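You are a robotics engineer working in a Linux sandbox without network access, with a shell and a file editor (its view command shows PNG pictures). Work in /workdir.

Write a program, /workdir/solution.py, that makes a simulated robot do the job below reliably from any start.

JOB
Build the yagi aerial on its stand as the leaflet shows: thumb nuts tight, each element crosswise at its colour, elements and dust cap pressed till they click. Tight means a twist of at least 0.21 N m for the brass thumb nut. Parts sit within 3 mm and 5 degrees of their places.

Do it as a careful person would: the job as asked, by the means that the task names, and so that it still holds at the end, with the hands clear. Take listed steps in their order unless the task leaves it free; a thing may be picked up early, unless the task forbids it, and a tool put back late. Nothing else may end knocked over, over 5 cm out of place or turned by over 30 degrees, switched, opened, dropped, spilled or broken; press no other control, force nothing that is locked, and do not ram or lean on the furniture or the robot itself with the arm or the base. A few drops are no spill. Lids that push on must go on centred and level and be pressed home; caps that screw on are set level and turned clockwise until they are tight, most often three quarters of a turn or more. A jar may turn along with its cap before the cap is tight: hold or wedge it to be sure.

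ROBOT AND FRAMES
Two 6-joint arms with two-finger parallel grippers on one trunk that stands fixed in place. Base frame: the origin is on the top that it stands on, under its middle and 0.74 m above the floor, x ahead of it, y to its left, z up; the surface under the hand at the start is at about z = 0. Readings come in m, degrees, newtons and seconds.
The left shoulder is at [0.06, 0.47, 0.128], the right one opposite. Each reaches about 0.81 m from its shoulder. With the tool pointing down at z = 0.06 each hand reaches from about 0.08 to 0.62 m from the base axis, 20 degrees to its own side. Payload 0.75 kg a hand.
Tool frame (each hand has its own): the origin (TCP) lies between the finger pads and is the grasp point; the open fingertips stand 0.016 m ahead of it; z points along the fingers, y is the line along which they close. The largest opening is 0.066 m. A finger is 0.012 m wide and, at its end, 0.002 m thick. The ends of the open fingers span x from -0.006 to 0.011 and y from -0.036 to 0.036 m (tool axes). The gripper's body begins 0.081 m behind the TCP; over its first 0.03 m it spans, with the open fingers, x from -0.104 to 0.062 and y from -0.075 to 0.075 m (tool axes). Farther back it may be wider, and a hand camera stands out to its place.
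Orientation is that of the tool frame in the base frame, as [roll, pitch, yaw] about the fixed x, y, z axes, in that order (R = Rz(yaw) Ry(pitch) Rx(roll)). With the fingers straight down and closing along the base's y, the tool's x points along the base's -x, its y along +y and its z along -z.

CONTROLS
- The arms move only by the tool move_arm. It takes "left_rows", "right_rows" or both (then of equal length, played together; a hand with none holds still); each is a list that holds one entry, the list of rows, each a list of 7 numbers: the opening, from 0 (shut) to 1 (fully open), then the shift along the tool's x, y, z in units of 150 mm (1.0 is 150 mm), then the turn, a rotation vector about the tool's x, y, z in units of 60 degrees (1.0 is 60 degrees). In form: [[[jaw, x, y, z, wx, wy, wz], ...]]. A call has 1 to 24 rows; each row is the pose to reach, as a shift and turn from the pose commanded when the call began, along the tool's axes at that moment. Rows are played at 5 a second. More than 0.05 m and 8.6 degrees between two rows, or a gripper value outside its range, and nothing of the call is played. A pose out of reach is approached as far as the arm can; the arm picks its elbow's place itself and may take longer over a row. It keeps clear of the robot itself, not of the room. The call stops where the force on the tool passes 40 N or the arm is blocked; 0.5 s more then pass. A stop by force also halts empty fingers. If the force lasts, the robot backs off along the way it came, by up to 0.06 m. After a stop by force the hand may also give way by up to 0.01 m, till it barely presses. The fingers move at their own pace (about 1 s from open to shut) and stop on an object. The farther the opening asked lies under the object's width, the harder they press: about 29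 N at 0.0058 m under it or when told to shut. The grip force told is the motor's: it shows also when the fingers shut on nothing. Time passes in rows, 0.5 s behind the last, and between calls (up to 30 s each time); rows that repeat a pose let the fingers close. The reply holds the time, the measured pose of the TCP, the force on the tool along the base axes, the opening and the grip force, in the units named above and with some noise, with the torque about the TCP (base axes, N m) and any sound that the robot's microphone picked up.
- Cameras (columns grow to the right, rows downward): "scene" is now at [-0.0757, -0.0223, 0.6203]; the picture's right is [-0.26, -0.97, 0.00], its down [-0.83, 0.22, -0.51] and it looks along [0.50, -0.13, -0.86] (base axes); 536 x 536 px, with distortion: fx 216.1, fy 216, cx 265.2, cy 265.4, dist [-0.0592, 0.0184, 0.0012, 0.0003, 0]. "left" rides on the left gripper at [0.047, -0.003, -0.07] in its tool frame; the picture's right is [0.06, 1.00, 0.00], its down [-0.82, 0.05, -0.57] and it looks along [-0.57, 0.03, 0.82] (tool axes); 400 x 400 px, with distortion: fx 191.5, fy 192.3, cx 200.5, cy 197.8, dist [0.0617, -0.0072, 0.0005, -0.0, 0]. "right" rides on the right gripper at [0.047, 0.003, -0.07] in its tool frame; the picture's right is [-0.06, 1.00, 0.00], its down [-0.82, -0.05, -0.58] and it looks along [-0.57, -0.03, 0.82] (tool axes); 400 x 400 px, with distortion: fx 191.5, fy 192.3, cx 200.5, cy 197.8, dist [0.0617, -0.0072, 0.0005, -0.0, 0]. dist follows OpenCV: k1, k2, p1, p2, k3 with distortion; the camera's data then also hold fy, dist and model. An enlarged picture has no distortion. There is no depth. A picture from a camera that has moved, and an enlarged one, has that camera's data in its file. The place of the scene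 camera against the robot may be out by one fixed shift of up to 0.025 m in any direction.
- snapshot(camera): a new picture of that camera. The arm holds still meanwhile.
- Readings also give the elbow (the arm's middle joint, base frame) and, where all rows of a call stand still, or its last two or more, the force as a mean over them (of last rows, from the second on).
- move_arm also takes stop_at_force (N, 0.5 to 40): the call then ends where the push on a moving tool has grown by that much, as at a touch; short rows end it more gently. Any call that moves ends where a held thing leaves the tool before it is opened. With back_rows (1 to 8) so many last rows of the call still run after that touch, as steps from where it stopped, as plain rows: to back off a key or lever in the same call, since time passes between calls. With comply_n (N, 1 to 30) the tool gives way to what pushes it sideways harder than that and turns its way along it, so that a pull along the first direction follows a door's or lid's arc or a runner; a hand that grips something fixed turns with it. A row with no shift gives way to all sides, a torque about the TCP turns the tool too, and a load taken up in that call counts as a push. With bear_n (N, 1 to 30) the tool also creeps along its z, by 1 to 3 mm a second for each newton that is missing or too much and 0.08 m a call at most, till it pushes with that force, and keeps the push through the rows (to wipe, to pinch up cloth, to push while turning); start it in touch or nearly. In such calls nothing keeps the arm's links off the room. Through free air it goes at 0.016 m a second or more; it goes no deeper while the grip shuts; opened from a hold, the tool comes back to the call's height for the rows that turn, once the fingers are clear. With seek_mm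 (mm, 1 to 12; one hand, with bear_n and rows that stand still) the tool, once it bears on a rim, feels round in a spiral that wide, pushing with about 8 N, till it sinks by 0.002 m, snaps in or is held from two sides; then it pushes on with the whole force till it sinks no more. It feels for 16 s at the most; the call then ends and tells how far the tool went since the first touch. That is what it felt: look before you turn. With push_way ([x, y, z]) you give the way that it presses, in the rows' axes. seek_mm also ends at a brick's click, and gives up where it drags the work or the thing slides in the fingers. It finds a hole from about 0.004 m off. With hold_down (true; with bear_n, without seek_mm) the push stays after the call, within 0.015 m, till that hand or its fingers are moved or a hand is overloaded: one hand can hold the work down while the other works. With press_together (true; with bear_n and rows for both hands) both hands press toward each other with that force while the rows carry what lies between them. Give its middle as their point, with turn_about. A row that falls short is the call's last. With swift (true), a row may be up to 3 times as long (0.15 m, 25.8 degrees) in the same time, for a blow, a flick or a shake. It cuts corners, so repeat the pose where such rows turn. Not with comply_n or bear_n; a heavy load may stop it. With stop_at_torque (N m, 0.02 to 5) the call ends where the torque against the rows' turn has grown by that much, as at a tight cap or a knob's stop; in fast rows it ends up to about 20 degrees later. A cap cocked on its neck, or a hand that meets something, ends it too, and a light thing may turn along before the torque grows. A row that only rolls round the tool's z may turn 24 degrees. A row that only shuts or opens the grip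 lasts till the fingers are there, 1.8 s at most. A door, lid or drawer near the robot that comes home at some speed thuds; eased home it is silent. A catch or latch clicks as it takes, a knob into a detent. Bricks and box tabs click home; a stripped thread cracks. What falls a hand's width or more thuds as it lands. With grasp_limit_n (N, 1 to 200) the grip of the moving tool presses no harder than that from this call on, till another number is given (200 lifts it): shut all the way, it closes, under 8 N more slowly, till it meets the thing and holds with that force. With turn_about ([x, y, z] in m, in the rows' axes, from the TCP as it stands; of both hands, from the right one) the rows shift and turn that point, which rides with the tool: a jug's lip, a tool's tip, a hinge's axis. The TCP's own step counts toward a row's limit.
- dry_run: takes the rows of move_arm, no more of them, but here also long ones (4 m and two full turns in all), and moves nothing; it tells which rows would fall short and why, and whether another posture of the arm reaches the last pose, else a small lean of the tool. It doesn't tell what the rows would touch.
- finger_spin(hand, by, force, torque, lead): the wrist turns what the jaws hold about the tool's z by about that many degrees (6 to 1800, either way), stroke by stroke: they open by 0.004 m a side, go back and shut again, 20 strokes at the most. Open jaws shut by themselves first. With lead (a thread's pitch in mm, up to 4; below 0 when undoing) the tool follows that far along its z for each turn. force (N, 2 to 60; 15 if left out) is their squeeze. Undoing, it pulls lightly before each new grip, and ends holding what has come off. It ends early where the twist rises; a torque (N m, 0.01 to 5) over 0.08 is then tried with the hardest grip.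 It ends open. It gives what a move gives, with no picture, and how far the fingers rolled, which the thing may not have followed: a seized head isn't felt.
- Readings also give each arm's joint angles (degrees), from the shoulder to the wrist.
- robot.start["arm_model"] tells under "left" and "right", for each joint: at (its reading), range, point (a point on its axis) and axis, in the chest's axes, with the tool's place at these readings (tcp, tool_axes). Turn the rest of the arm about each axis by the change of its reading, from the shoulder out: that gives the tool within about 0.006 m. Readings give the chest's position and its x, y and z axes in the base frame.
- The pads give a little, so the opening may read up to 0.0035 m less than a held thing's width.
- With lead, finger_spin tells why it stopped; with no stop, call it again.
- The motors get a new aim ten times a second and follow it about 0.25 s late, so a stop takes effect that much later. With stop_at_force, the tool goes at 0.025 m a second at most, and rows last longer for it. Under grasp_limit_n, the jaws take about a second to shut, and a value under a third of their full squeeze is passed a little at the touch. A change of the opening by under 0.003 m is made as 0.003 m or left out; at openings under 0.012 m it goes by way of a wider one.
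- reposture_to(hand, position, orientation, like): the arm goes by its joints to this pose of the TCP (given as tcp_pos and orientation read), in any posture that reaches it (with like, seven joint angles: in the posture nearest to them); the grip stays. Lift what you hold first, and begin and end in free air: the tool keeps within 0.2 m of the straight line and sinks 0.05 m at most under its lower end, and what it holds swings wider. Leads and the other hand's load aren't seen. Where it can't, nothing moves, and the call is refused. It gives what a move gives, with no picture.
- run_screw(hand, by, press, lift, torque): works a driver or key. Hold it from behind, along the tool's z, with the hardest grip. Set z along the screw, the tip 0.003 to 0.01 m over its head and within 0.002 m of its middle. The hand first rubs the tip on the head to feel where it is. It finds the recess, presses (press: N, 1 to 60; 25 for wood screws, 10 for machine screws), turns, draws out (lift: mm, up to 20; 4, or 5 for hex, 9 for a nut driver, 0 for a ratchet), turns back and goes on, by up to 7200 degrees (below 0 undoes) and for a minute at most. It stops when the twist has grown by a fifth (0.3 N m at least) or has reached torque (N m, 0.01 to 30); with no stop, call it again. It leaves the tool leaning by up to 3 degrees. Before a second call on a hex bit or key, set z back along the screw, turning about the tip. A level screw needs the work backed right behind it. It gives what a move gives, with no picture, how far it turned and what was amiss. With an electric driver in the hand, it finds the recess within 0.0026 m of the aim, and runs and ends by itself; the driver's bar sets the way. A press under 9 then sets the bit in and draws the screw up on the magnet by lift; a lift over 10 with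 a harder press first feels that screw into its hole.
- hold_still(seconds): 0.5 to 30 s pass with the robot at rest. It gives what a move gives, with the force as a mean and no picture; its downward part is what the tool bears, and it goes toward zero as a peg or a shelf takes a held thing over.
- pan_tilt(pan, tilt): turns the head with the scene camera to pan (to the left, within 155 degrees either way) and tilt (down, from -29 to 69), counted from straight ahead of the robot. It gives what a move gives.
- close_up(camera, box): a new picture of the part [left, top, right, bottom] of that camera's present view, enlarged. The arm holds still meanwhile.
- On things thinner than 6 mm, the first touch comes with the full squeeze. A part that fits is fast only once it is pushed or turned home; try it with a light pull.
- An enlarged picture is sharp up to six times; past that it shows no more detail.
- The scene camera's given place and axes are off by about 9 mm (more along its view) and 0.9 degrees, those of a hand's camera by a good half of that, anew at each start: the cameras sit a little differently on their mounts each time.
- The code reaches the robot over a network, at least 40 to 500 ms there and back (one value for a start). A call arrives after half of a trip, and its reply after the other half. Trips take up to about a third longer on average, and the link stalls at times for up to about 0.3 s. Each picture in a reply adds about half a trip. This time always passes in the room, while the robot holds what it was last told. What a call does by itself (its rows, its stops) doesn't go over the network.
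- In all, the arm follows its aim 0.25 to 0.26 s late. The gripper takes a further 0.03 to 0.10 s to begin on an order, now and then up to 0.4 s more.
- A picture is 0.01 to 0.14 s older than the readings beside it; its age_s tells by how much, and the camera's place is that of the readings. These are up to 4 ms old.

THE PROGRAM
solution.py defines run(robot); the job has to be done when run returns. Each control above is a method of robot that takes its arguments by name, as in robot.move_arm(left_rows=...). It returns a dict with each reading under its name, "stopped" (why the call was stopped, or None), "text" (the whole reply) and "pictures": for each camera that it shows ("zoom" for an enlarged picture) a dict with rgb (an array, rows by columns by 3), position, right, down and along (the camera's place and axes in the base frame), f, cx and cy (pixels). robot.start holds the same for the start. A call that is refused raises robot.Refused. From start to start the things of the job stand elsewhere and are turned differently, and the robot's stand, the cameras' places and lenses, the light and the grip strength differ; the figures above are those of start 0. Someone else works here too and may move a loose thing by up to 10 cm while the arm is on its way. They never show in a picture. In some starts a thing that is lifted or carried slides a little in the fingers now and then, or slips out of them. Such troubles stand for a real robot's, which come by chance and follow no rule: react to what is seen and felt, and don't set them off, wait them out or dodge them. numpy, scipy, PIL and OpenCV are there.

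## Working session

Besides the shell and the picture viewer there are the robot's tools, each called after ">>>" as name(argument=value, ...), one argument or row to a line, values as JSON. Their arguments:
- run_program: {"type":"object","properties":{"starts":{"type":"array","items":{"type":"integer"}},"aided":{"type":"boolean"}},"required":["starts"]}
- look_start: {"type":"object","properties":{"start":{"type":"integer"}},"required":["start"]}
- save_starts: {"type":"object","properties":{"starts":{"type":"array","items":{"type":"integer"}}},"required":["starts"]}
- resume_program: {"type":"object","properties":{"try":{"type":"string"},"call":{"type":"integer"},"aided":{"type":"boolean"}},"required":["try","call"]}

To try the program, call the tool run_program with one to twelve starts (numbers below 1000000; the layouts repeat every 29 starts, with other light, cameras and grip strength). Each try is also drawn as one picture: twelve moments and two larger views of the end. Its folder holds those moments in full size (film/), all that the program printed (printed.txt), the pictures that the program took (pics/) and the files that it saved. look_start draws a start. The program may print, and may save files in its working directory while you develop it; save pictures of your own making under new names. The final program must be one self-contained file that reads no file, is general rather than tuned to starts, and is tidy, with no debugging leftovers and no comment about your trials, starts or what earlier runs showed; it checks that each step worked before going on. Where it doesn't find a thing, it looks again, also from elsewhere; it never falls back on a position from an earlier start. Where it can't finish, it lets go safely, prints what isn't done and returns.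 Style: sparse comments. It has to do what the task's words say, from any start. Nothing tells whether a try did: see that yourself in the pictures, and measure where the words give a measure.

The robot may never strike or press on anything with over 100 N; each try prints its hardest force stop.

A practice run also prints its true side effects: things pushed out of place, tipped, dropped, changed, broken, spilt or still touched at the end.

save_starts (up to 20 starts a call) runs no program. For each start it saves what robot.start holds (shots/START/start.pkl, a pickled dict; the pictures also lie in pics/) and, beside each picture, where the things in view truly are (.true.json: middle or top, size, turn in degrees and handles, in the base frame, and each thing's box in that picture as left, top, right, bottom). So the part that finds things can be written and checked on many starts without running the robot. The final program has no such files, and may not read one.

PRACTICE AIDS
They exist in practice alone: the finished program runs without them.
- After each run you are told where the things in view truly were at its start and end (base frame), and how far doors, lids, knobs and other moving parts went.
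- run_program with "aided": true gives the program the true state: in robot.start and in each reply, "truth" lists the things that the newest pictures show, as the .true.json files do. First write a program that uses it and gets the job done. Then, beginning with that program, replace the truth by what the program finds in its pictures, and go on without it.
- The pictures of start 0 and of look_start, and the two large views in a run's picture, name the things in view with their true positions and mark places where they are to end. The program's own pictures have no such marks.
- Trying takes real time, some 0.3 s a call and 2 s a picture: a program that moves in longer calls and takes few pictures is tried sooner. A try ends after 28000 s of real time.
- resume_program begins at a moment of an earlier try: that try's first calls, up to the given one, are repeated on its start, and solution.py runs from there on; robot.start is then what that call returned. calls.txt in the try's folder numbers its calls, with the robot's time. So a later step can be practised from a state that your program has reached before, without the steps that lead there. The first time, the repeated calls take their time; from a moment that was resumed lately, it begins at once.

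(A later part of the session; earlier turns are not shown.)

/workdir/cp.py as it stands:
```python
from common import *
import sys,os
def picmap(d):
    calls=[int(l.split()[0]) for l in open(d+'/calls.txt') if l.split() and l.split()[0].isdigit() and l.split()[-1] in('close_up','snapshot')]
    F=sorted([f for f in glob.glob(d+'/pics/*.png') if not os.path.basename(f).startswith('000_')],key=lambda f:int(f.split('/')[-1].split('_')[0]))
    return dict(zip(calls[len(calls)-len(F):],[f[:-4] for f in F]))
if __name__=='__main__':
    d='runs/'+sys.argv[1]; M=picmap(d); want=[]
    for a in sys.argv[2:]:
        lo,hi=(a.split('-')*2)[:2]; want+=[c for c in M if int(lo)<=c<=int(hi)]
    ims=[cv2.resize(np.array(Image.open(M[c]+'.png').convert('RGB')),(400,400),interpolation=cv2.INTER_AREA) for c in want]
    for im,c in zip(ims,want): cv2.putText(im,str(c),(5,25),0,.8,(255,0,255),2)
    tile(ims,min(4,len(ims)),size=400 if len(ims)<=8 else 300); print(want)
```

```bash
cd /workdir; cat src/a_kin.py src/c_parts.py src/xdev.py; cat dev.py res.sh lg.sh
```

```text
import contextlib
import copy
import functools
import itertools
import math
import re
import numpy as np
import cv2
from scipy.spatial.transform import Rotation
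from scipy.spatial import ConvexHull

RAD = math.pi / 180
EX, EY, EZ = np.eye(3)


def rot(v):
    return cv2.Rodrigues(np.asarray(v, float).reshape(3, 1))[0]


def rotvec(R):
    return Rotation.from_matrix(R).as_rotvec()


def rx(a):
    c, s = math.cos(a), math.sin(a)
    return np.array([[1, 0, 0], [0, c, -s], [0, s, c]])


def ry(a):
    c, s = math.cos(a), math.sin(a)
    return np.array([[c, 0, s], [0, 1, 0], [-s, 0, c]])


def rz(a):
    c, s = math.cos(a), math.sin(a)
    return np.array([[c, -s, 0], [s, c, 0], [0, 0, 1]])


def frame(p=(0, 0, 0), R=None):
    T = np.eye(4)
    T[:3, 3] = p
    if R is not None:
        T[:3, :3] = R
    return T


def inv(T):
    return frame(-T[:3, :3].T @ T[:3, 3], T[:3, :3].T)


def apply(T, P):
    return np.asarray(P, float) @ T[:3, :3].T + T[:3, 3]


def shifted(T, d):
    return frame(T[:3, 3] + d, T[:3, :3])


def nudged(T, x):
    """T after a shift x[:3] and a turn x[3:] about its own origin, both in outer axes."""
    return frame(T[:3, 3] + x[:3], rot(x[3:6]) @ T[:3, :3])


def between(A, B):
    return np.r_[B[:3, 3] - A[:3, 3], rotvec(B[:3, :3] @ A[:3, :3].T)]


def unit(v):
    return v / (np.linalg.norm(v) + 1e-12)


def wrap(a):
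    return (a + math.pi) % (2 * math.pi) - math.pi


def heading(v):
    return math.atan2(v[1], v[0])


def pointing(yaw, lean=0.0):
    """Tool axes, fingers down; the camera looks toward yaw. lean > 0 swings the fingers that way too."""
    return rz(yaw) @ np.diag([-1.0, 1, -1]) @ ry(-lean)


class Chain:
    """Six-joint arm with a spherical wrist, sized from the robot's arm model."""
    FLANGE = np.array([[0, 0, 1.0], [0, 1, 0], [-1, 0, 0]])
    USED = [0, 1, 3, 4, 5, 6]

    def __init__(self, model, chest):
        pts = np.array(model['point'])
        self.side = 1.0 if model['axis'][0][2] > 0 else -1.0
        self.base = pts[1] + chest
        upper = pts[3] - pts[1]
        self.l1 = np.linalg.norm(upper)
        self.l2 = np.linalg.norm(pts[5] - pts[3])
        self.l3 = np.linalg.norm(np.array(model['tcp']) - pts[5])
        self.crook = math.atan2(0.05955, 0.3)
        self.lo, self.hi = np.array(model['range'])[self.USED].T * RAD

    def links(self, q):
        s = self.side
        R1 = rz(s * q[0])
        R2 = R1 @ ry(q[1] + self.crook)
        elbow = self.base + R2[:, 2] * self.l1
        R3 = R1 @ ry(q[1] + q[2] - math.pi / 2)
        wrist = elbow + R3[:, 0] * self.l2
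        R4 = R3 @ rx(s * q[3])
        R5 = R4 @ ry(q[4])
        T = frame(wrist + R5[:, 0] * self.l3, R5 @ rx(s * q[5]) @ self.FLANGE)
        axes = np.array([s * EZ, R1[:, 1], R1[:, 1], s * R3[:, 0], R4[:, 1], s * R5[:, 0]])
        return T, np.array([self.base, self.base, elbow, wrist, wrist, wrist]), axes

    def fk(self, q):
        return self.links(q)[0]

    def jacobian(self, q):
        T, pts, axes = self.links(q)
        return np.hstack([np.cross(axes, T[:3, 3] - pts), axes]).T

    def refined(self, q, T):
        """Joint angles near q that put the tool at T."""
        scale = np.array([1, 1, 1, 0.2, 0.2, 0.2])
        for _ in range(2):
            J = self.jacobian(q) * scale[:, None]
            q = q + np.linalg.solve(J.T @ J + 1e-4 * np.eye(6), J.T @ (between(self.fk(q), T) * scale))
        return q

    def ik(self, T, margin=0.0):
        """Joint angles with the elbow up and the wrist bent downward, or None."""
        w = T[:3, 3] - T[:3, 2] * self.l3 - self.base
        r, d = math.hypot(w[0], w[1]), np.linalg.norm(w)
        c = (self.l1 ** 2 + self.l2 ** 2 - d * d) / (2 * self.l1 * self.l2)
        if abs(c) > 0.999:
            return None
        inner = math.acos(c)
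        upper = math.atan2(r, w[2]) - math.asin(self.l2 * math.sin(inner) / d)
        head = math.atan2(w[1], w[0])
        q1 = upper - self.crook
        q2 = math.pi - inner + self.crook
        M = (rz(head) @ ry(q1 + q2 - math.pi / 2)).T @ T[:3, :3] @ self.FLANGE.T
        q = np.array([self.side * head, q1, q2, self.side * math.atan2(M[1, 0], -M[2, 0]),
                      math.acos(np.clip(M[0, 0], -1, 1)), self.side * math.atan2(M[0, 1], M[0, 2])])
        return q if self.allows(q, margin) else None

    def allows(self, q, margin):
        return bool(np.all(q > self.lo + margin) and np.all(q < self.hi - margin))

    def weight(self, q):
        """The torque of the arm's weight on each joint."""
        T, pts, axes = self.links(q)
        shoulder, elbow, wrist = pts[1:4]
        places = np.array([shoulder + 0.7 * (elbow - shoulder), elbow + 0.35 * (wrist - elbow), elbow + 0.83 * (wrist - elbow),
                           wrist + 0.05 * T[:3, 2], apply(T, [-0.01, 0, -0.1])])
        carried = np.triu(np.ones((6, 5)), -1) * [0.8, 0.32, 0.41, 0.12, 0.8]
        lever = carried @ places - carried.sum(1)[:, None] * pts
        return 9.81 * (lever[:, 0] * axes[:, 1] - lever[:, 1] * axes[:, 0])

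    def steps(self, a, b):
        """Angles and tool poses from the angles a to b, no farther apart than two rows may be."""
        count = 1
        while True:
            angles = np.linspace(a, b, count + 1)
            poses = [self.fk(q) for q in angles]
            D = np.array([between(*pair) for pair in zip(poses, poses[1:])])
            excess = max(np.linalg.norm(D[:, :3], axis=1).max() / 0.047, np.linalg.norm(D[:, 3:], axis=1).max() / RAD / 8.3,
                         abs(b - a)[1:3].max() / count / np.clip(0.12 * min(a[2], b[2]), 0.05, 0.15))
            if excess <= 1:
                return list(zip(angles, poses))[1:]
            count = math.ceil(count * excess)


def tool_pose(reply, hand):
    R = Rotation.from_euler('xyz', reply[hand + '_orientation'], degrees=True).as_matrix()
    return frame(reply[hand + '_tcp_pos'], R)


MM = 0.001
STUDS = (0.0, 0.055)
SOCKETS = 0.1 + 0.03 * np.arange(13)
ORDER = ['black', 'white'] + ['red'] * 3 + ['yellow'] * 4 + ['blue'] * 4
SEAT = 0.06
PEG = 0.012


def mm(*values):
    return np.array(values, float) * MM


def pegged(thick, wide, high, round_=0.6, peg=12.0):
    """A body on a square peg. Origin under the body, z toward the head, y along the rod."""
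    s = Shape(1.3 * MM)
    s.box(mm(-thick / 2, -wide / 2, 0), mm(thick / 2, wide / 2, high), round_ * MM)
    s.box(mm(-4, -4, 1.1 - peg), mm(4, 4, 0), top=False, bottom=False)
    for k in range(4):
        n, u = rz(k * math.pi / 2)[:, :2].T
        slope, neck, tip = unit(n - EZ), mm(0, 0, 1.1 - peg), mm(0, 0, -peg)
        s.edge((n - u) * 4 * MM + neck, (n + u) * 4 * MM + neck, n, slope, count=4)
        s.edge((n - u) * 2.9 * MM + tip, (n + u) * 2.9 * MM + tip, -EZ, slope, count=4)
    return s


def element_shape(span, wide=18, high=21, level=5, peg=12, r=1.5):
    s = pegged(12, wide, high, 1.4, peg)
    for side in (-1, 1):
        s.rod(mm(0, side * wide / 2, level), mm(0, side * span / 2, level), r * MM, (False, True), count=16, weight=0.6)
    return s


def dipole_shape():
    s = pegged(16, 24, 21, 1.4)
    s.rod(mm(0, 0, 21), mm(0, 0, 30), 4.9 * MM, (False, True), count=16)
    for side in (-1, 1):
        arc = [mm(0, side * (24.6 + 4.5 * math.sin(a)), 9.2 + 4.5 * math.cos(a)) for a in np.linspace(0, math.pi, 5)]
        wire = [mm(0, side * 12, 13.7), *arc, mm(0, side * 12, 4.7)]
        for a, b in zip(wire, wire[1:]):
            s.rod(a, b, MM, (False, False), weight=0.7)
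    return s


def nut_shape(r=15.0, high=15.0, hole=4.35, low=5.4, knurl=15.0, collar=9.0):
    """Origin in the middle of the underside."""
    s = Shape(1.5 * MM)
    s.rod(mm(0, 0, low), mm(0, 0, high), r * MM, (False, True), count=56)
    s.ring(mm(0, 0, low), -EZ, knurl * MM, count=56, weight=0.3)
    s.ring(mm(0, 0, high), EZ, -hole * MM, count=24, dark=True)
    s.ring(mm(0, 0, 0), -EZ, -5 * MM, count=24, weight=0.6)
    s.ring(mm(0, 0, 0), -EZ, collar * MM, count=56)
    s.rod(mm(0, 0, 0), mm(0, 0, low), collar * MM, (False, False), weight=0.3)
    return s


def cap_shape(r=8.0, high=14.0, bevel=0.8):
    s = Shape(1.0 * MM)
    s.rod(mm(0, 0, 0), mm(0, 0, high - bevel), r * MM, count=40)
    s.ring(mm(0, 0, 0), -EZ, -5.8 * MM, count=60, dark=True)
    s.ring(mm(0, 0, high), EZ, (r - bevel) * MM, lean=1.0, count=32, weight=0.6)
    s.solids.append(Solid(s.solids.pop().corners * [1, 1, high / (high - bevel)]))
    return s


def boom_shape(end=17.0, hole=4.2, deep=1.4, bore=4.4, sunk=1.2, mark=10.0, inner=6.0, skirt=12.0, first=100.0, second=55.0):
    """Origin on the top face at the outer stud hole, x toward the far end."""
    s = Shape(5 * MM)
    s.box(mm(-end, -11, -20), mm(490 - end, 11, 0), 0.5 * MM)
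    s.solids = [block(mm(-end, -11, -20), mm(490 - end, 11, -1.6))]
    for x in (0, second):
        s.ring(mm(x, 0, -sunk), EZ, -bore * MM, count=20, dark=True)
    for k in range(13):
        c = mm(first + 30 * k, 0, 0)
        for j in range(4):
            n, u = rz(j * math.pi / 2)[:, :2].T
            a, b = (c + ((n + e * u) * hole - EZ * deep) * MM for e in (-1, 1))
            s.edge(a, b, unit(EZ - n), -n, count=4, dark=-n)
        w = 0.3 if ORDER[k] == 'white' else 1.0
        for side in (-1, 1):
            s.edge(c + mm(-mark, side * inner, 0), c + mm(mark, side * inner, 0), EZ, EZ, count=4, weight=w / 2)
            for e in (-mark, mark):
                s.edge(c + mm(e, side * inner, 0), c + mm(e, side * 11, 0), EZ, EZ, count=2, weight=w)
                s.edge(c + mm(e, side * 11, 0), c + mm(e, side * 11, -skirt), side * EY, side * EY, count=3, weight=w)
    return s


@functools.lru_cache(None)
def socket_shape(slot):
    """The boom's top round one socket, in fine detail."""
    s = Shape(0.8 * MM)
    s.solids = [block(mm(-17, -11, -20), mm(473, 11, -1.9))]
    for k in range(max(slot - 1, 0), min(slot + 3, 13)):
        c, w = SOCKETS[k] * EX, 0.4 if ORDER[k] == 'white' else 1.0
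        for j in range(4):
            n, u = rz(j * math.pi / 2)[:, :2].T
            s.edge(*(c + (n + e * u) * 5.6 * MM for e in (-1, 1)), EZ, EZ, count=10, dark=-n)
            s.edge(*(c + ((n + e * u) * 4.2 - EZ * 1.4) * MM for e in (-1, 1)), unit(EZ - n), unit(EZ - n), count=8, dark=-n)
        for side in (-1, 1):
            s.edge(c + mm(-10.1, side * 6.15, 0), c + mm(10.1, side * 6.15, 0), EZ, EZ, count=10, weight=w / 2)
            for e in (-10.1, 10.1):
                s.edge(c + mm(e, side * 6.15, 0), c + mm(e, side * 10.3, 0), EZ, EZ, count=5, weight=w)
    return s


def stand_shape(wide=34.5, near=-26.3, far=483.0, thick=8.2, b0=-18.4, b1=75.8, bw=17.6, r0=379.2, r1=408.3, stud=72.3, sr=3.5,
                bolt1=108.4, bolt2=453.8, bolty=24.15, second=55.0):
    """Origin on the bench under the outer stud, x toward the rest block."""
    s = Shape(5 * MM)
    s.box(mm(near, -wide, 0), mm(far, wide, thick), MM)
    s.box(mm(b0, -bw, thick), mm(b1, bw, 40), MM)
    s.box(mm(r0, -bw, thick), mm(r1, bw, 40), MM)
    s.step = 2.5 * MM
    for x in (0, second):
        s.rod(mm(x, 0, 40), mm(x, 0, stud), sr * MM, count=12, weight=1.5)
    for x in (bolt1, bolt2):
        for y in (-bolty, bolty):
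            s.ring(mm(x, y, 12), EZ, 4.6 * MM, count=12)
            s.solids.append(block(mm(x - 4.5, y - 4.5, thick), mm(x + 4.5, y + 4.5, 11.5)))
    return s


def box_shape(length, width, height):
    s = Shape(5 * MM)
    s.box([-length / 2, -width / 2, 0], [length / 2, width / 2, height], MM)
    return s


def finger_shape(width):
    """Outline of the fingertips as the hand's camera sees it."""
    s = Shape(1.0 * MM)
    for side in (-1, 1):
        def at(x, y, z):
            return (mm(x, y, z) + EY * width / 2) * [1, side, 1]
        near, far, outer = at(8.2, 0.3, 16), at(-1.8, 0.3, 16), at(8.2, 2.3, 16)
        s.edge(near, far, -side * EY, -side * EY, count=10, dark=side * EY)
        s.edge(far, far + 0.35 * (at(-25.6, 6.9, -54) - far), -side * EY, -side * EY, count=20, dark=side * EY)
        s.edge(outer, outer + 0.35 * (at(20.2, 25.9, -40) - outer), EX, EX, count=20, dark=-side * EY)
    return s


def finger_solids(width):
    """The two fingers at this opening, in the tool frame."""
    hull = mm([8.2, 0, 16], [-1.8, 0, 16], [8.2, 2.3, 16], [-1.8, 2.3, 16], [20, 4, -40], [20, 27, -40],
              [-27, 6, -56], [-21, 33, -56], [24, 4, -56], [24, 33, -56])
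    return [Solid((hull + EY * width / 2) * [1, side, 1]) for side in (-1, 1)]


def joined(*placed):
    s = Shape(0)
    for shape, T in placed:
        t = np.array(shape.rows)
        t[:, :3] = apply(T, t[:, :3])
        for k in (3, 6, 9, 12):
            t[:, k:k + 3] = t[:, k:k + 3] @ T[:3, :3].T
        s.rows += t.tolist()
        s.solids += [x.moved(T) for x in shape.solids]
    return s


import pickle,time,os,traceback
from PIL import Image
np.set_printoptions(precision=2,suppress=True,linewidth=170)
LOG=open('log.txt','w'); T0=time.time()
class Proxy:
    def __init__(s,robot): s.r=robot; s.n=0; s.start=robot.start; s.Refused=robot.Refused; s.truth={}; s.clock=0
    def __getattr__(s,k):
        f=getattr(s.r,k)
        def g(**kw):
            r=f(**kw); s.n+=1; s.clock=r.get('clock',s.clock)
            for l in r.get('text','').split('\n'):
                if l and not l.startswith(('clock','left_','right_','chest','head pan','stops so far')) and 'joints allow' not in l and k not in('close_up','snapshot','dry_run') or 'heard' in l: print('   SAY',s.n,l[:300],file=LOG,flush=True)
            return r
        return g
def debug(self,*a): print(f'[{self.robot.n}]',*[round(float(x),3) if isinstance(x,(float,np.floating)) else x for x in a],file=LOG,flush=True)
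def snap(self,tag,place=None,size=90):
    self.robot.pan_tilt(pan=0,tilt=56); w=self.robot.snapshot(camera='scene')['pictures']['scene']; v=View(w,self.scene_error@camera_pose(w))
    c=np.clip(v.project(apply(self.stand.T,mm(40,0,60)) if place is None else place)-size/2,0,536-size).astype(int).tolist()
    z=self.robot.close_up(camera='scene',box=c+[x+size for x in c])['pictures']['zoom']
    Image.fromarray(z['rgb']).save(f'snap_{self.robot.n:04d}_{tag}.png')
def save(c,name):
    arms=[{**{k:v for k,v in a.__dict__.items() if k not in('robot','chain')},'load':None if a.load is None else 'boom' if a.load is c.boom else c.parts.index(a.load)} for a in c.arms]
    th=lambda t:None if t is None else dict(kind=t.kind,T=t.T,sure=t.sure,built=t.built,corners=[s.corners for s in t.shape.solids],rows=t.shape.rows if t.kind=='furniture' else None,extra={k:v for k,v in t.__dict__.items() if k in('slot','home','clicked')})
    extra={k:v for k,v in c.__dict__.items() if k not in('robot','arms','body','furniture','parts','stand','boom') and isinstance(v,(int,float,list,dict,np.ndarray,bool))}
    try: pickle.dumps(extra)
    except Exception: extra=dict(scene_error=c.scene_error)
    pickle.dump(dict(n=c.robot.n,start=c.robot.start,arms=arms,furniture=[th(t) for t in c.furniture],parts=[th(t) for t in c.parts],stand=th(c.stand),boom=th(c.boom),extra=extra),open(f'ck_{name}.pkl','wb'))
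    c.debug('CHECKPOINT',name,'calls',c.robot.n,'clock',c.robot.clock,'real',round(time.time()-T0),'cpu',round(time.process_time()))
def load(robot,path):
    d=pickle.load(open(path,'rb')); robot.start=d['start']; robot.n=d['n']; c=Job(robot)
    for a,s in zip(c.arms,d['arms']): a.__dict__.update(s)
    def th(x):
        if x is None: return None
        sh=None
        if x['kind']=='furniture': sh=Shape(0); sh.solids=[Solid(k) for k in x['corners']]; sh.rows=x['rows']
        t=Thing(x['kind'],x['T'],sh,x['sure']); t.built=x['built']; t.__dict__.update(x.get('extra',{})); return t
    c.furniture=[th(x) for x in d['furniture']]; c.parts=[th(x) for x in d['parts']]; c.stand=th(d['stand']); c.boom=th(d['boom']); c.__dict__.update(d['extra'])
    for a in c.arms: a.load=c.boom if a.load=='boom' else None if a.load is None else c.parts[a.load]
    return c
Cell.debug=debug; Cell.snap=snap
def trace():
    f=Arm.follow
    def g(self,path,learn=True,**o):
        q0=self.q.copy(); a0=self.aim.copy(); r=f(self,path,learn,**o)
        print('      want',(path[-1]-q0)/RAD,'aim+',(self.aim-a0)/RAD,'got',(self.q-q0)/RAD,'lag',(self.aim-self.q)/RAD,'miss',between(self.pose(path[-1]),self.pose())[:3]*1e3,len(path),file=LOG,flush=True); return r
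    Arm.follow=g

def go(c,first=0,last=99):
    steps=c.steps()
    for k,(name,step) in list(enumerate(steps))[first:last]:
        c.debug('STEP',k,name)
        try: why=c.attempt(step)
        except Exception:
            print(traceback.format_exc(),file=LOG,flush=True); print('CRASH',k,traceback.format_exc()[-300:]); save(c,'crash'); return
        if why:
            c.debug('FAILED',k,why); print('FAILED',k,why); save(c,'fail'); return
        save(c,f's{k}')
    c.debug('DONE'); print('DONE')
from common import *
import os,time
for f in sorted(os.path.basename(p)[:-3] for p in glob.glob('/workdir/src/[a-m]_*.py')): exec(open(f'/workdir/src/{f}.py').read())
def draw(view,items,scale=2,covers=()):
    im=cv2.resize(view.rgb,None,fx=scale,fy=scale,interpolation=cv2.INTER_CUBIC)
    for shape,T in items:
        t=Trace(view,shape,T,covers)
        for uv,a in zip(t.uv,t.along):
            p=(uv+.5)*scale-.5
            cv2.line(im,tuple(((p-a*2)*16).astype(int)),tuple(((p+a*2)*16).astype(int)),(255,0,255),1,cv2.LINE_AA,4)
    return im
def fit_dims(items,builder,D,names,rounds=(6,4,3),prior=None,sig=1.5):
    """items: list of [view,T,extraD]"""
    import inspect
    D={**{k:p.default for k,p in inspect.signature(builder).parameters.items() if k in names},**D}
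    for reach in rounds:
        tr=[]
        for it in items:
            sh=builder(**{**D,**it[2]}); it[1]=fit_shape([it[0]],sh,it[1],doubt(.03,4) if prior is None else prior,reaches=(reach,)).T
            t=Trace(it[0],sh,it[1]); t.search(reach); tr.append(t)
        n=len(names); N=n+6*len(items)
        H=np.zeros((N,N)); g=np.zeros(N)
        for k,(it,t) in enumerate(zip(items,tr)):
            miss,w,J=t.misses(it[1],reach*.4); eye=apply(inv(it[1]),it[0].eye)
            Jd=np.zeros((len(miss),n))
            for j,nm in enumerate(names):
                P,_,_,_,idx=builder(**{**D,**it[2],nm:D[nm]+1e-3}).seen(eye)
                m={i:p for i,p in zip(idx,P)}; P2=np.array([m.get(i,p) for i,p in zip(t.index,t.P)])
                dd=(P2-t.P)/1e-3; dd[np.linalg.norm(dd,axis=1)>.005]=0
                Jd[:,j]=((dd@it[1][:3,:3].T)*J[:,:3]).sum(1)
            F=np.zeros((len(miss),N)); F[:,:n]=Jd; F[:,n+6*k:n+6*k+6]=J
            H+=(F*w[:,None]).T@F; g+=F.T@(w*miss)
            H[n+6*k:n+6*k+6,n+6*k:n+6*k+6]+=doubt(.03,4)
        H[:n,:n]+=np.eye(n)/sig**2
        x=np.linalg.solve(H,g)
        for j,nm in enumerate(names): D[nm]+=x[j]
        for k,it in enumerate(items): it[1]=nudged(it[1],x[n+6*k:n+6*k+6])
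    sd=np.sqrt(np.diag(np.linalg.inv(H)))
    print({nm:(round(float(D[nm]),2),round(float(sd[j]),2)) for j,nm in enumerate(names)})
    return D
class Rb: pass
def ckpt(path):
    exec(open('/workdir/src/xdev.py').read().replace("open('log.txt','w')","__import__('sys').stdout"),globals())
    r=Rb(); return load(r,path)
def handview(c,arm,path,held=False):
    p=loadpic(path); q=arm.chain.ik(camera_pose(p)@inv(arm.nominal_eye))
    return View(p,arm.mount() if held else arm.pose(q)@arm.mount()),q
#!/bin/bash
# res.sh RUN CKPT FIRST [LAST]: build a program that resumes from a checkpoint
cd /workdir; echo "def run(robot):
    go(load(Proxy(robot),'/workdir/runs/$1/ck_$2.pkl'),$3,${4:-99})" > src/x6.py; ./build.sh x6; grep "CHECKPOINT $2 " runs/$1/log.txt
#!/bin/bash
# lg.sh RUN [pattern]: condensed log
cd /workdir; sed 's/stopped in row//; s/; the commanded pose is now the measured one//; s/the torque grew by the amount asked/TQ/' runs/$1/log.txt | grep -v 'would fall short' | grep -E "${2:-TROUBLE|FAILED|DONE|Trace|Error|restage|wrench|left the|passed its}" | cut -c1-${3:-170}
```

```bash
cd /workdir; sed -n '/STEP 20/,$p' runs/051_start31/log.txt | grep -v 'would fall' | cut -c1-190 | head -120
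```

```text
[1121] STEP 20 press on the dust cap
[1121] fetch cap [ 72.68 258.49   7.13] cost 0.627
[1125] pick cap left score 0.755 shift [ 2.82  0.29  1.08  0.4  -1.82  0.32] low 1.072
[1127] pick cap left score 0.718 shift [-0.05  0.17  0.3   0.25 -1.25  0.85] low 1.269
[1130]    at [ 0.12  0.39 -1.48  0.13 -0.13  0.2 ] [0.1, 1.6, 3.3]
[1131]    width 14.8 16.0
[1133]    hold cap 0.751 [-0.79  0.67  1.16 -0.05 -0.55 -0.  ] loose 0.762 [-0.98  1.18 -1.63]
[1135]    hold cap 0.771 [-0.16  0.03  0.03 -0.06 -0.46 -0.  ] loose 0.78 [-0.25 -0.07 -1.27]
[1136]    site 0.591 [ 0.85 -1.78  0.21  0.05 -0.01 -0.06]
[1139]    hover [ 0.02  1.17 11.45]
[1141]    hover [ 1.06  0.1  11.52]
[1143]    hover [-0.09  0.44 11.37]
[1145]    hold cap 0.509 [ 3.2  -0.29 -1.91 -0.16  0.06 -0.  ] loose 0.807 [ 4.48 -0.14 25.66]
[1145]    set [  2.08  -6.34  11.41 -25.51  -6.82  -0.21] [4.2, -10.0, 16.7]
[1146] TROUBLE the cap does not go on
[1155] fetch cap [ 74.5  258.15   7.17] cost 0.084
[1157] pick cap left score 0.78 shift [-0.9  -0.18  0.89  0.42  0.29 -0.21] low 0.854
[1159] pick cap left score 0.779 shift [-0.04  0.07  0.27  1.14 -0.06  0.11] low 1.05
[1164]    at [-0.59 -0.6   0.27 -0.33  0.06  0.06] [1.5, -0.7, 4.8]
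[1165]    width 14.8 16.0
[1167]    hold cap 0.749 [-1.26  0.3   0.88  0.02 -0.54  0.  ] loose 0.762 [-1.44  0.95 -1.36]
[1169]    hold cap 0.775 [-0.1  -0.03 -0.05  0.16 -0.38  0.  ] loose 0.783 [-0.23 -0.02 -1.02]
[1170]    site 0.611 [ 0.5  -1.98  0.17  0.04  0.   -0.03]
[1173]    hover [ 2.58  2.55 11.05]
[1175]    hover [ 0.82  1.08 13.77]
[1177]    hover [ 0.31 -0.35 15.26]
[1179]    hold cap 0.56 [ 2.7  -0.25 -1.93 -0.03  0.29 -0.  ] loose 0.801 [ 3.09  0.35 17.01]
[1179]    set [  1.82  -5.47  10.2  -16.99  -4.7    0.01] [1.9, -4.4, 14.6]
[1180] TROUBLE the cap does not go on
[1189] fetch cap [ 75.29 257.01   7.16] cost 0.234
[1191] pick cap left score 0.82 shift [-1.5  -1.14  0.75  0.37 -0.26 -0.18] low 0.685
[1193] pick cap left score 0.785 shift [-0.17  0.25 -0.12  0.99 -0.51 -0.23] low 0.553
[1199]    at [-1.24  0.08  0.19 -0.08 -0.09 -0.05] [1.2, 1.1, 3.6]
[1200]    width 14.8 16.0
[1202]    hold cap 0.755 [-1.06  1.37  0.68  0.2  -0.55  0.  ] loose 0.769 [-1.25  0.71 -1.58]
[1204]    hold cap 0.764 [-0.    0.02 -0.22 -0.11 -0.42  0.  ] loose 0.774 [-0.06 -0.37 -1.16]
[1205]    site 0.607 [ 1.1  -1.84 -0.04 -0.02  0.02 -0.1 ]
[1208]    hover [ 0.83  1.28 11.8 ]
[1210]    hover [-0.81 -0.06 11.53]
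[1212]    hover [-1.11 -0.14 11.43]
[1214]    hover [ 0.65 -0.12 11.84]
[1216]    hover [ 0.99  0.27 12.34]
[1218]    hold cap 0.493 [ 2.9  -0.23 -2.04  0.22  0.23  0.  ] loose 0.81 [ 4.03 -0.3  23.54]
[1218]    set [  1.99  -6.14  11.54 -23.46  -6.57  -0.27] [4.5, -7.4, 15.7]
[1219] TROUBLE the cap does not go on
[1228] fetch cap [ 73.77 251.95   7.17] cost 0.201
[1230] pick cap left score 0.784 shift [-1.59 -0.71  1.08  0.7   0.42 -0.52] low 1.051
[1232] pick cap left score 0.753 shift [ 0.13  0.25  0.11  1.12 -0.43 -0.59] low 1.057
[1239]    at [-0.6  -0.23 -0.76  0.24 -0.08 -0.03] [-0.6, 3.6, 1.0]
[1240]    width 14.8 16.0
[1242]    hold cap 0.746 [-1.15  0.28  0.96  0.12 -0.6  -0.  ] loose 0.767 [-1.41  1.07 -1.75]
[1244]    hold cap 0.749 [ 0.05  0.02  0.88 -0.02 -0.38 -0.  ] loose 0.757 [-0.06  0.94 -0.82]
[1245]    site 0.604 [ 0.84 -1.79  0.5   0.02 -0.1  -0.08]
[1248]    hover [-0.12  0.95 11.1 ]
[1250]    hover [-0.29 -0.17 11.15]
[1252]    hold cap 0.673 [ 1.49 -0.11 -1.47 -0.02  0.3  -0.  ] loose 0.788 [1.36 0.22 7.8 ]
[1252]    set [ 1.75 -4.23  9.24 -8.47 -2.42  0.31] [2.3, -5.4, 11.8]
[1254]    hover [ 0.45  1.53 11.21]
[1256]    hover [-0.61 -0.34 12.56]
[1258]    hover [ 0.21 -0.12  8.71]
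[1260]    hold cap 0.774 [-0.   -0.04 -0.07  0.07 -0.15 -0.01] loose 0.775 [ 0.01 -0.09 -0.13]
[1260]    set [-0.02 -1.63  8.25 -0.14 -0.19 -0.02] [10.2, -19.7, 5.4]
[1262]    hover [-0.28  0.48 10.44]
[1264]    hover [ 0.21 -0.41 14.75]
[1266]    hold cap 0.755 [-0.12 -0.02 -0.06  0.05 -0.61 -0.01] loose 0.775 [-0.24 -0.23 -1.81]
[1266]    set [-0.86 -1.74  8.09  0.1   0.03 -0.17] [8.6, -19.3, 4.6]
[1266] TROUBLE the cap does not go on
[1274] fetch cap [ 72.64 245.89   7.18] cost 0.263
[1276] pick cap left score 0.821 shift [-1.5   0.86  0.67  1.14  0.15 -0.21] low 0.655
[1278] pick cap left score 0.796 shift [ 0.01 -0.01  0.1   0.99 -0.72 -0.63] low 0.722
[1285]    at [ 0.43 -0.14  0.55  0.04  0.11 -0.05] [-1.3, -1.0, 5.5]
[1286]    width 14.8 16.0
[1288]    hold cap 0.77 [-0.98 -0.53  0.6  -0.07 -0.61  0.  ] loose 0.785 [-1.15  0.56 -1.74]
[1290]    hold cap 0.761 [-0.13  0.    0.11 -0.   -0.39  0.  ] loose 0.769 [-0.22  0.02 -1.12]
[1291]    site 0.602 [ 0.81 -1.72  0.22  0.01  0.01 -0.07]
[1294]    hover [-2.79  0.02 10.94]
[1296]    hover [ 1.01 -0.77  9.25]
[1298]    hover [0.03 1.6  9.26]
[1300]    hover [0.58 0.89 9.81]
[1302]    hover [ 0.06  0.21 13.78]
[1304]    hold cap 0.583 [-0.51  0.13  0.11 -0.21  0.28 -0.01] loose 0.786 [ 0.15 -1.79 -3.92]
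[1304]    set [ 3.19 -1.77  8.3   3.33  1.3   0.32] [6.2, -9.8, 16.6]
[1306]    hover [-1.33  1.57  8.7 ]
[1308]    hover [ 0.94  0.3  13.27]
[1310]    hover [-0.82 -0.88 10.6 ]
[1312]    hover [-1.22  0.69 10.84]
[1314]    hover [-0.72  1.25 12.8 ]
[1316]    hold cap 0.786 [-0.01 -0.01 -0.06  0.09 -0.23  0.01] loose 0.787 [-0.1  -0.11 -0.88]
[1316]    set [ 0.93 -2.78  9.18 -0.42 -0.42 -0.04] [7.8, -16.1, 2.7]
[1318]    hover [ 0.64 -1.1  12.5 ]
[1320]    hover [-1.04 -0.39 11.07]
[1322]    hover [ 0.97  1.05 15.43]
[1324]    hover [ 1.04 -2.2  13.49]
[1326]    hover [0.1  1.52 9.55]
[1328]    hold cap 0.778 [ 0.01 -0.02 -0.02  0.04 -0.13  0.01] loose 0.781 [-0.05 -0.09 -0.62]
[1328]    set [-0.66 -2.34  9.29 -0.43 -0.57  0.09] [7.1, -14.8, 2.2]
[1328] TROUBLE the cap does not go on
[1335] fetch cap [ 71.47 244.68   7.17] cost 0.32
[1337] pick cap left score 0.749 shift [-1.66  0.09  1.18 -0.48 -0.58 -0.34] low 1.126
[1339] pick cap left score 0.733 shift [-0.37  0.1   0.38  0.02 -1.14  0.01] low 1.422
[1347]    at [ 0.67 -2.3   2.12 -0.54  0.28  0.09] [-1.1, -3.5, -5.6]
[1348] TROUBLE the fingers do not get round the cap part
[1350] fetch cap [ 70.95 244.88   7.16] cost 0.306
[1352] pick cap left score 0.825 shift [-1.32 -0.12  0.79  0.49 -0.05  0.43] low 0.736
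[1354] pick cap left score 0.808 shift [-0.26  0.06  0.13  1.   -0.63  0.75] low 0.781
[1357]    at [-0.45 -0.36  0.17  0.08  0.14  0.08] [0.7, -1.1, 5.4]
[1358]    width 14.8 16.0
[1360]    hold cap 0.758 [-0.92  0.65  0.44 -0.02 -0.61 -0.  ] loose 0.776 [-1.1   0.37 -1.84]
[1362]    hold cap 0.754 [-0.18 -0.02  0.17  0.01 -0.41 -0.  ] loose 0.76 [-0.23  0.11 -0.86]
[1363]    site 0.597 [ 0.92 -1.54  0.41  0.04 -0.13 -0.1 ]
[1366]    hover [-0.67  1.76  8.  ]
[1368]    hover [-0.28 -0.07 10.  ]
[1370]    hold cap 0.676 [-1.81  0.17  2.05  0.02 -0.38 -0.  ] loose 0.763 [-1.17 -0.7  -7.97]
[1370]    set [ 0.4  -0.38  8.16  7.48  1.96  0.01] [3.2, -8.3, 13.1]
[1372]    hover [-0.24  0.47 11.13]
[1374]    hover [0.05 1.15 8.54]
[1376]    hover [-0.15  0.41 15.59]
[1378]    hold cap 0.63 [ 1.68 -0.21 -1.82 -0.06 -0.29 -0.01] loose 0.844 [ -1.24  -1.3  -10.51]
[1378]    set [-0.25  0.38  7.2  10.26  2.72 -0.16] [6.8, -14.0, 1.3]
[1379] TROUBLE the cap does not go on
```

```bash
cd /workdir; sed -n '/STEP 20/,$p' runs/051_start24/log.txt | grep -v 'would fall' | cut -c1-190 | head -30; for r in runs/04[0-9]_start* runs/05*_start*; do if grep -q 'STEP 20' $r/log.txt 2>/dev/null; then echo "$r: $(sed -n '/STEP 20/,$p' $r/log.txt | grep -E '  set|TROUBLE' | sed 's/.*set/set/' | cut -c1-70 | head -3| tr '\n' '|')"; fi; done
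```

```text
[1171] STEP 20 press on the dust cap
[1176] fetch cap [427.28 357.77   7.14] cost 0.053
[1178] pick cap left score 0.784 shift [ 0.01 -0.39  0.57 -0.27  0.27  0.39] low 0.52
[1180] pick cap left score 0.768 shift [ 0.13 -0.23  0.17 -0.98  0.61  0.25] low 0.552
[1190]    at [ 0.74 -0.24 -0.58 -0.13 -0.22 -0.12] [5.7, -2.0, -3.8]
[1191]    width 15.0 16.0
[1193]    hold cap 0.77 [-0.42  1.32  0.89  0.12 -0.47 -0.01] loose 0.772 [-0.52  0.9  -1.08]
[1193] TROUBLE no free way for the left arm
[1200] fetch cap [426.8  357.42   7.17] cost 0.312
[1202] pick cap left score 0.784 shift [ 0.39  0.06  0.46 -0.1   0.73  0.14] low 0.429
[1204] pick cap left score 0.765 shift [-0.   -0.56  0.29 -0.94  0.66  0.07] low 0.52
[1207]    at [ 0.11 -0.35 -0.45  0.26  0.01 -0.21] [-2.3, 1.3, 2.5]
[1208]    width 15.0 16.0
[1210]    hold cap 0.76 [-0.17  0.09  1.34  0.25 -0.47 -0.  ] loose 0.771 [-0.37  1.44 -1.33]
[1210] TROUBLE no free way for the left arm
[1217] fetch cap [425.73 357.88   7.17] cost 0.277
[1219] pick cap left score 0.753 shift [ 0.13  0.2   0.71 -0.14 -0.54 -0.19] low 0.644
[1221] pick cap left score 0.76 shift [ 0.11 -0.22  0.04 -0.87 -0.96 -0.03] low 0.44
[1223]    at [ 0.29  0.17 -0.18 -0.09  0.12  0.04] [2.3, -0.8, 5.3]
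[1224]    width 15.0 16.0
[1226]    hold cap 0.765 [-0.52  0.64  1.12  0.16 -0.46  0.  ] loose 0.779 [-0.67  1.23 -1.  ]
[1226] TROUBLE no free way for the left arm
[1233] fetch cap [424.17 358.67   7.18] cost 0.259
[1235] pick cap left score 0.777 shift [ 0.23  0.01  0.8   0.24  1.31 -0.03] low 0.838
[1237] pick cap left score 0.79 shift [-0.19 -0.02 -0.22 -0.32  1.02 -0.39] low 0.467
[1244]    at [ 0.61  0.57  0.39  0.13  0.03 -0.16] [1.6, -0.6, 5.2]
[1245]    width 15.0 16.0
[1247]    hold cap 0.742 [-0.    0.12  1.03  0.31 -0.48 -0.  ] loose 0.755 [-0.11  1.05 -1.09]
[1247] TROUBLE no free way for the left arm
[1254] fetch cap [422.8  360.74   7.13] cost 0.788
runs/040_start11: set [-0.31  0.45  1.02  0.69  0.19  0.05] [8.2, -15.6, 0.6]|
runs/040_start13: set [-0.59  1.08  3.13  0.27  0.24 -0.07] [1.7, -3.2, 5.5]|
runs/040_start4: set [-0.27  0.49  2.71  0.14  0.05 -0.08] [1.9, 0.1, 4.5]|
runs/040_start5: set [ 0.57  0.06  6.76  0.5  -0.05  0.03] [-3.1, 2.6, 11.1]|
runs/040_start7: set [0.16 0.66 3.64 0.18 0.39 0.19] [-0.2, -0.4, 4.3]|
runs/040_start8: set [ 0.05  0.49  0.48  0.62  0.02 -0.04] [1.2, -3.4, 12.1]|
runs/044_start10: set [ 0.07  1.27  3.5   0.61  0.19 -0.  ] [6.0, -10.6, -1.2]|
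runs/045_start12: set [0.   0.1  3.96 0.55 0.2  0.03] [0.0, -1.1, 5.7]|
runs/045_start14: set [-0.07  1.38  1.1   0.78  0.63  0.04] [7.9, -18.9, 0.6]|
runs/045_start15: set [-0.43  1.18  2.46  0.62  0.18  0.01] [7.0, -15.1, 1.3]|
runs/045_start17: set [-0.02  0.69  3.39  0.41  0.18  0.02] [-0.1, -1.2, 5.5]|
runs/045_start18: set [-0.03  1.02  2.23  0.48  0.34  0.09] [6.8, -14.1, -1.0]|
runs/045_start2: set [  2.19  -6.58  12.17 -30.14  -8.     0.15] [6.4, -15.1, 10.6]|[1114] TROUBLE a pose is out of reach|set [  1.98  -5.24  11.3  -23.42  -6.06  -0.  ] [4.6, -10.9, 5.2]|
runs/045_start9: set [-0.87  0.93  3.08  0.3   0.28  0.07] [2.0, -1.1, 5.7]|
runs/046_start0: set [-0.26  0.4   7.7   0.37  0.16  0.15] [-0.1, 2.2, 4.9]|set [-0.16  1.1   4.64  0.23  0.03  0.28] [9.0, -19.8, 1.9]|
runs/046_start16: set [-0.45  0.11  4.04  0.32  0.79  0.12] [0.9, 1.0, 2.9]|
runs/046_start19: set [-0.42  0.83  6.87  0.84  0.01 -0.17] [1.0, 2.0, 9.7]|
runs/046_start20: set [-0.14  0.4   5.    0.34  0.31  0.05] [-0.2, 0.2, 5.0]|
runs/046_start21: set [-0.16  0.35  4.14  0.19  0.11  0.04] [2.2, -3.0, 4.1]|
runs/046_start22: set [-0.62  0.44  4.54  0.49  0.38 -0.13] [1.3, -0.5, 4.5]|
runs/046_start6: set [-0.65  0.65  3.41  0.44  0.23 -0.04] [-0.2, -0.4, 3.2]|
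runs/049_start28: set [-0.15  0.84  5.78  0.67  0.16 -0.17] [2.0, -1.6, 3.7]|
runs/050_start1: set [-0.2   0.67  3.96  0.37  0.07 -0.03] [1.4, 0.6, 4.6]|
runs/051_start23: set [-0.08  0.43  7.25  3.57  1.32 -0.02] [-1.6, -0.9, 11.4]|
runs/051_start24: [1193] TROUBLE no free way for the left arm|[1210] TROUBLE no free way for the left arm|[1226] TROUBLE no free way for the left arm|
runs/051_start25: set [-0.05  0.67  3.82  4.21  0.6  -0.07] [1.6, -2.4, 4.7]|
runs/051_start26: set [-0.17  0.6   5.71  0.55 -0.11  0.09] [-0.2, 1.5, 3.3]|
runs/051_start27: set [-0.19  1.49  0.85  0.55  0.34  0.01] [0.4, 0.6, 3.0]|
runs/051_start31: set [  2.08  -6.34  11.41 -25.51  -6.82  -0.21] [4.2, -10.0, 16.7]|[1146] TROUBLE the cap does not go on|set [  1.82  -5.47  10.2  -16.99  -4.7    0.01] [1.9, -4.4, 14.6]|
runs/051_start45: set [-0.84  0.2   3.01  0.82  0.43  0.06] [1.1, -0.2, 4.3]|
runs/051_start51: set [-0.32  0.26  5.87  4.66  3.21 -0.  ] [-0.8, -0.2, 10.8]|
```

```bash
cd /workdir; python3 cp.py 051_start31 1135 1136 1145 1170 1179 1252 1260 1266 1304 1316 1370 1378
```

```text
[1135, 1136, 1145, 1170, 1179, 1252, 1260, 1266, 1304, 1316, 1370, 1378]
```

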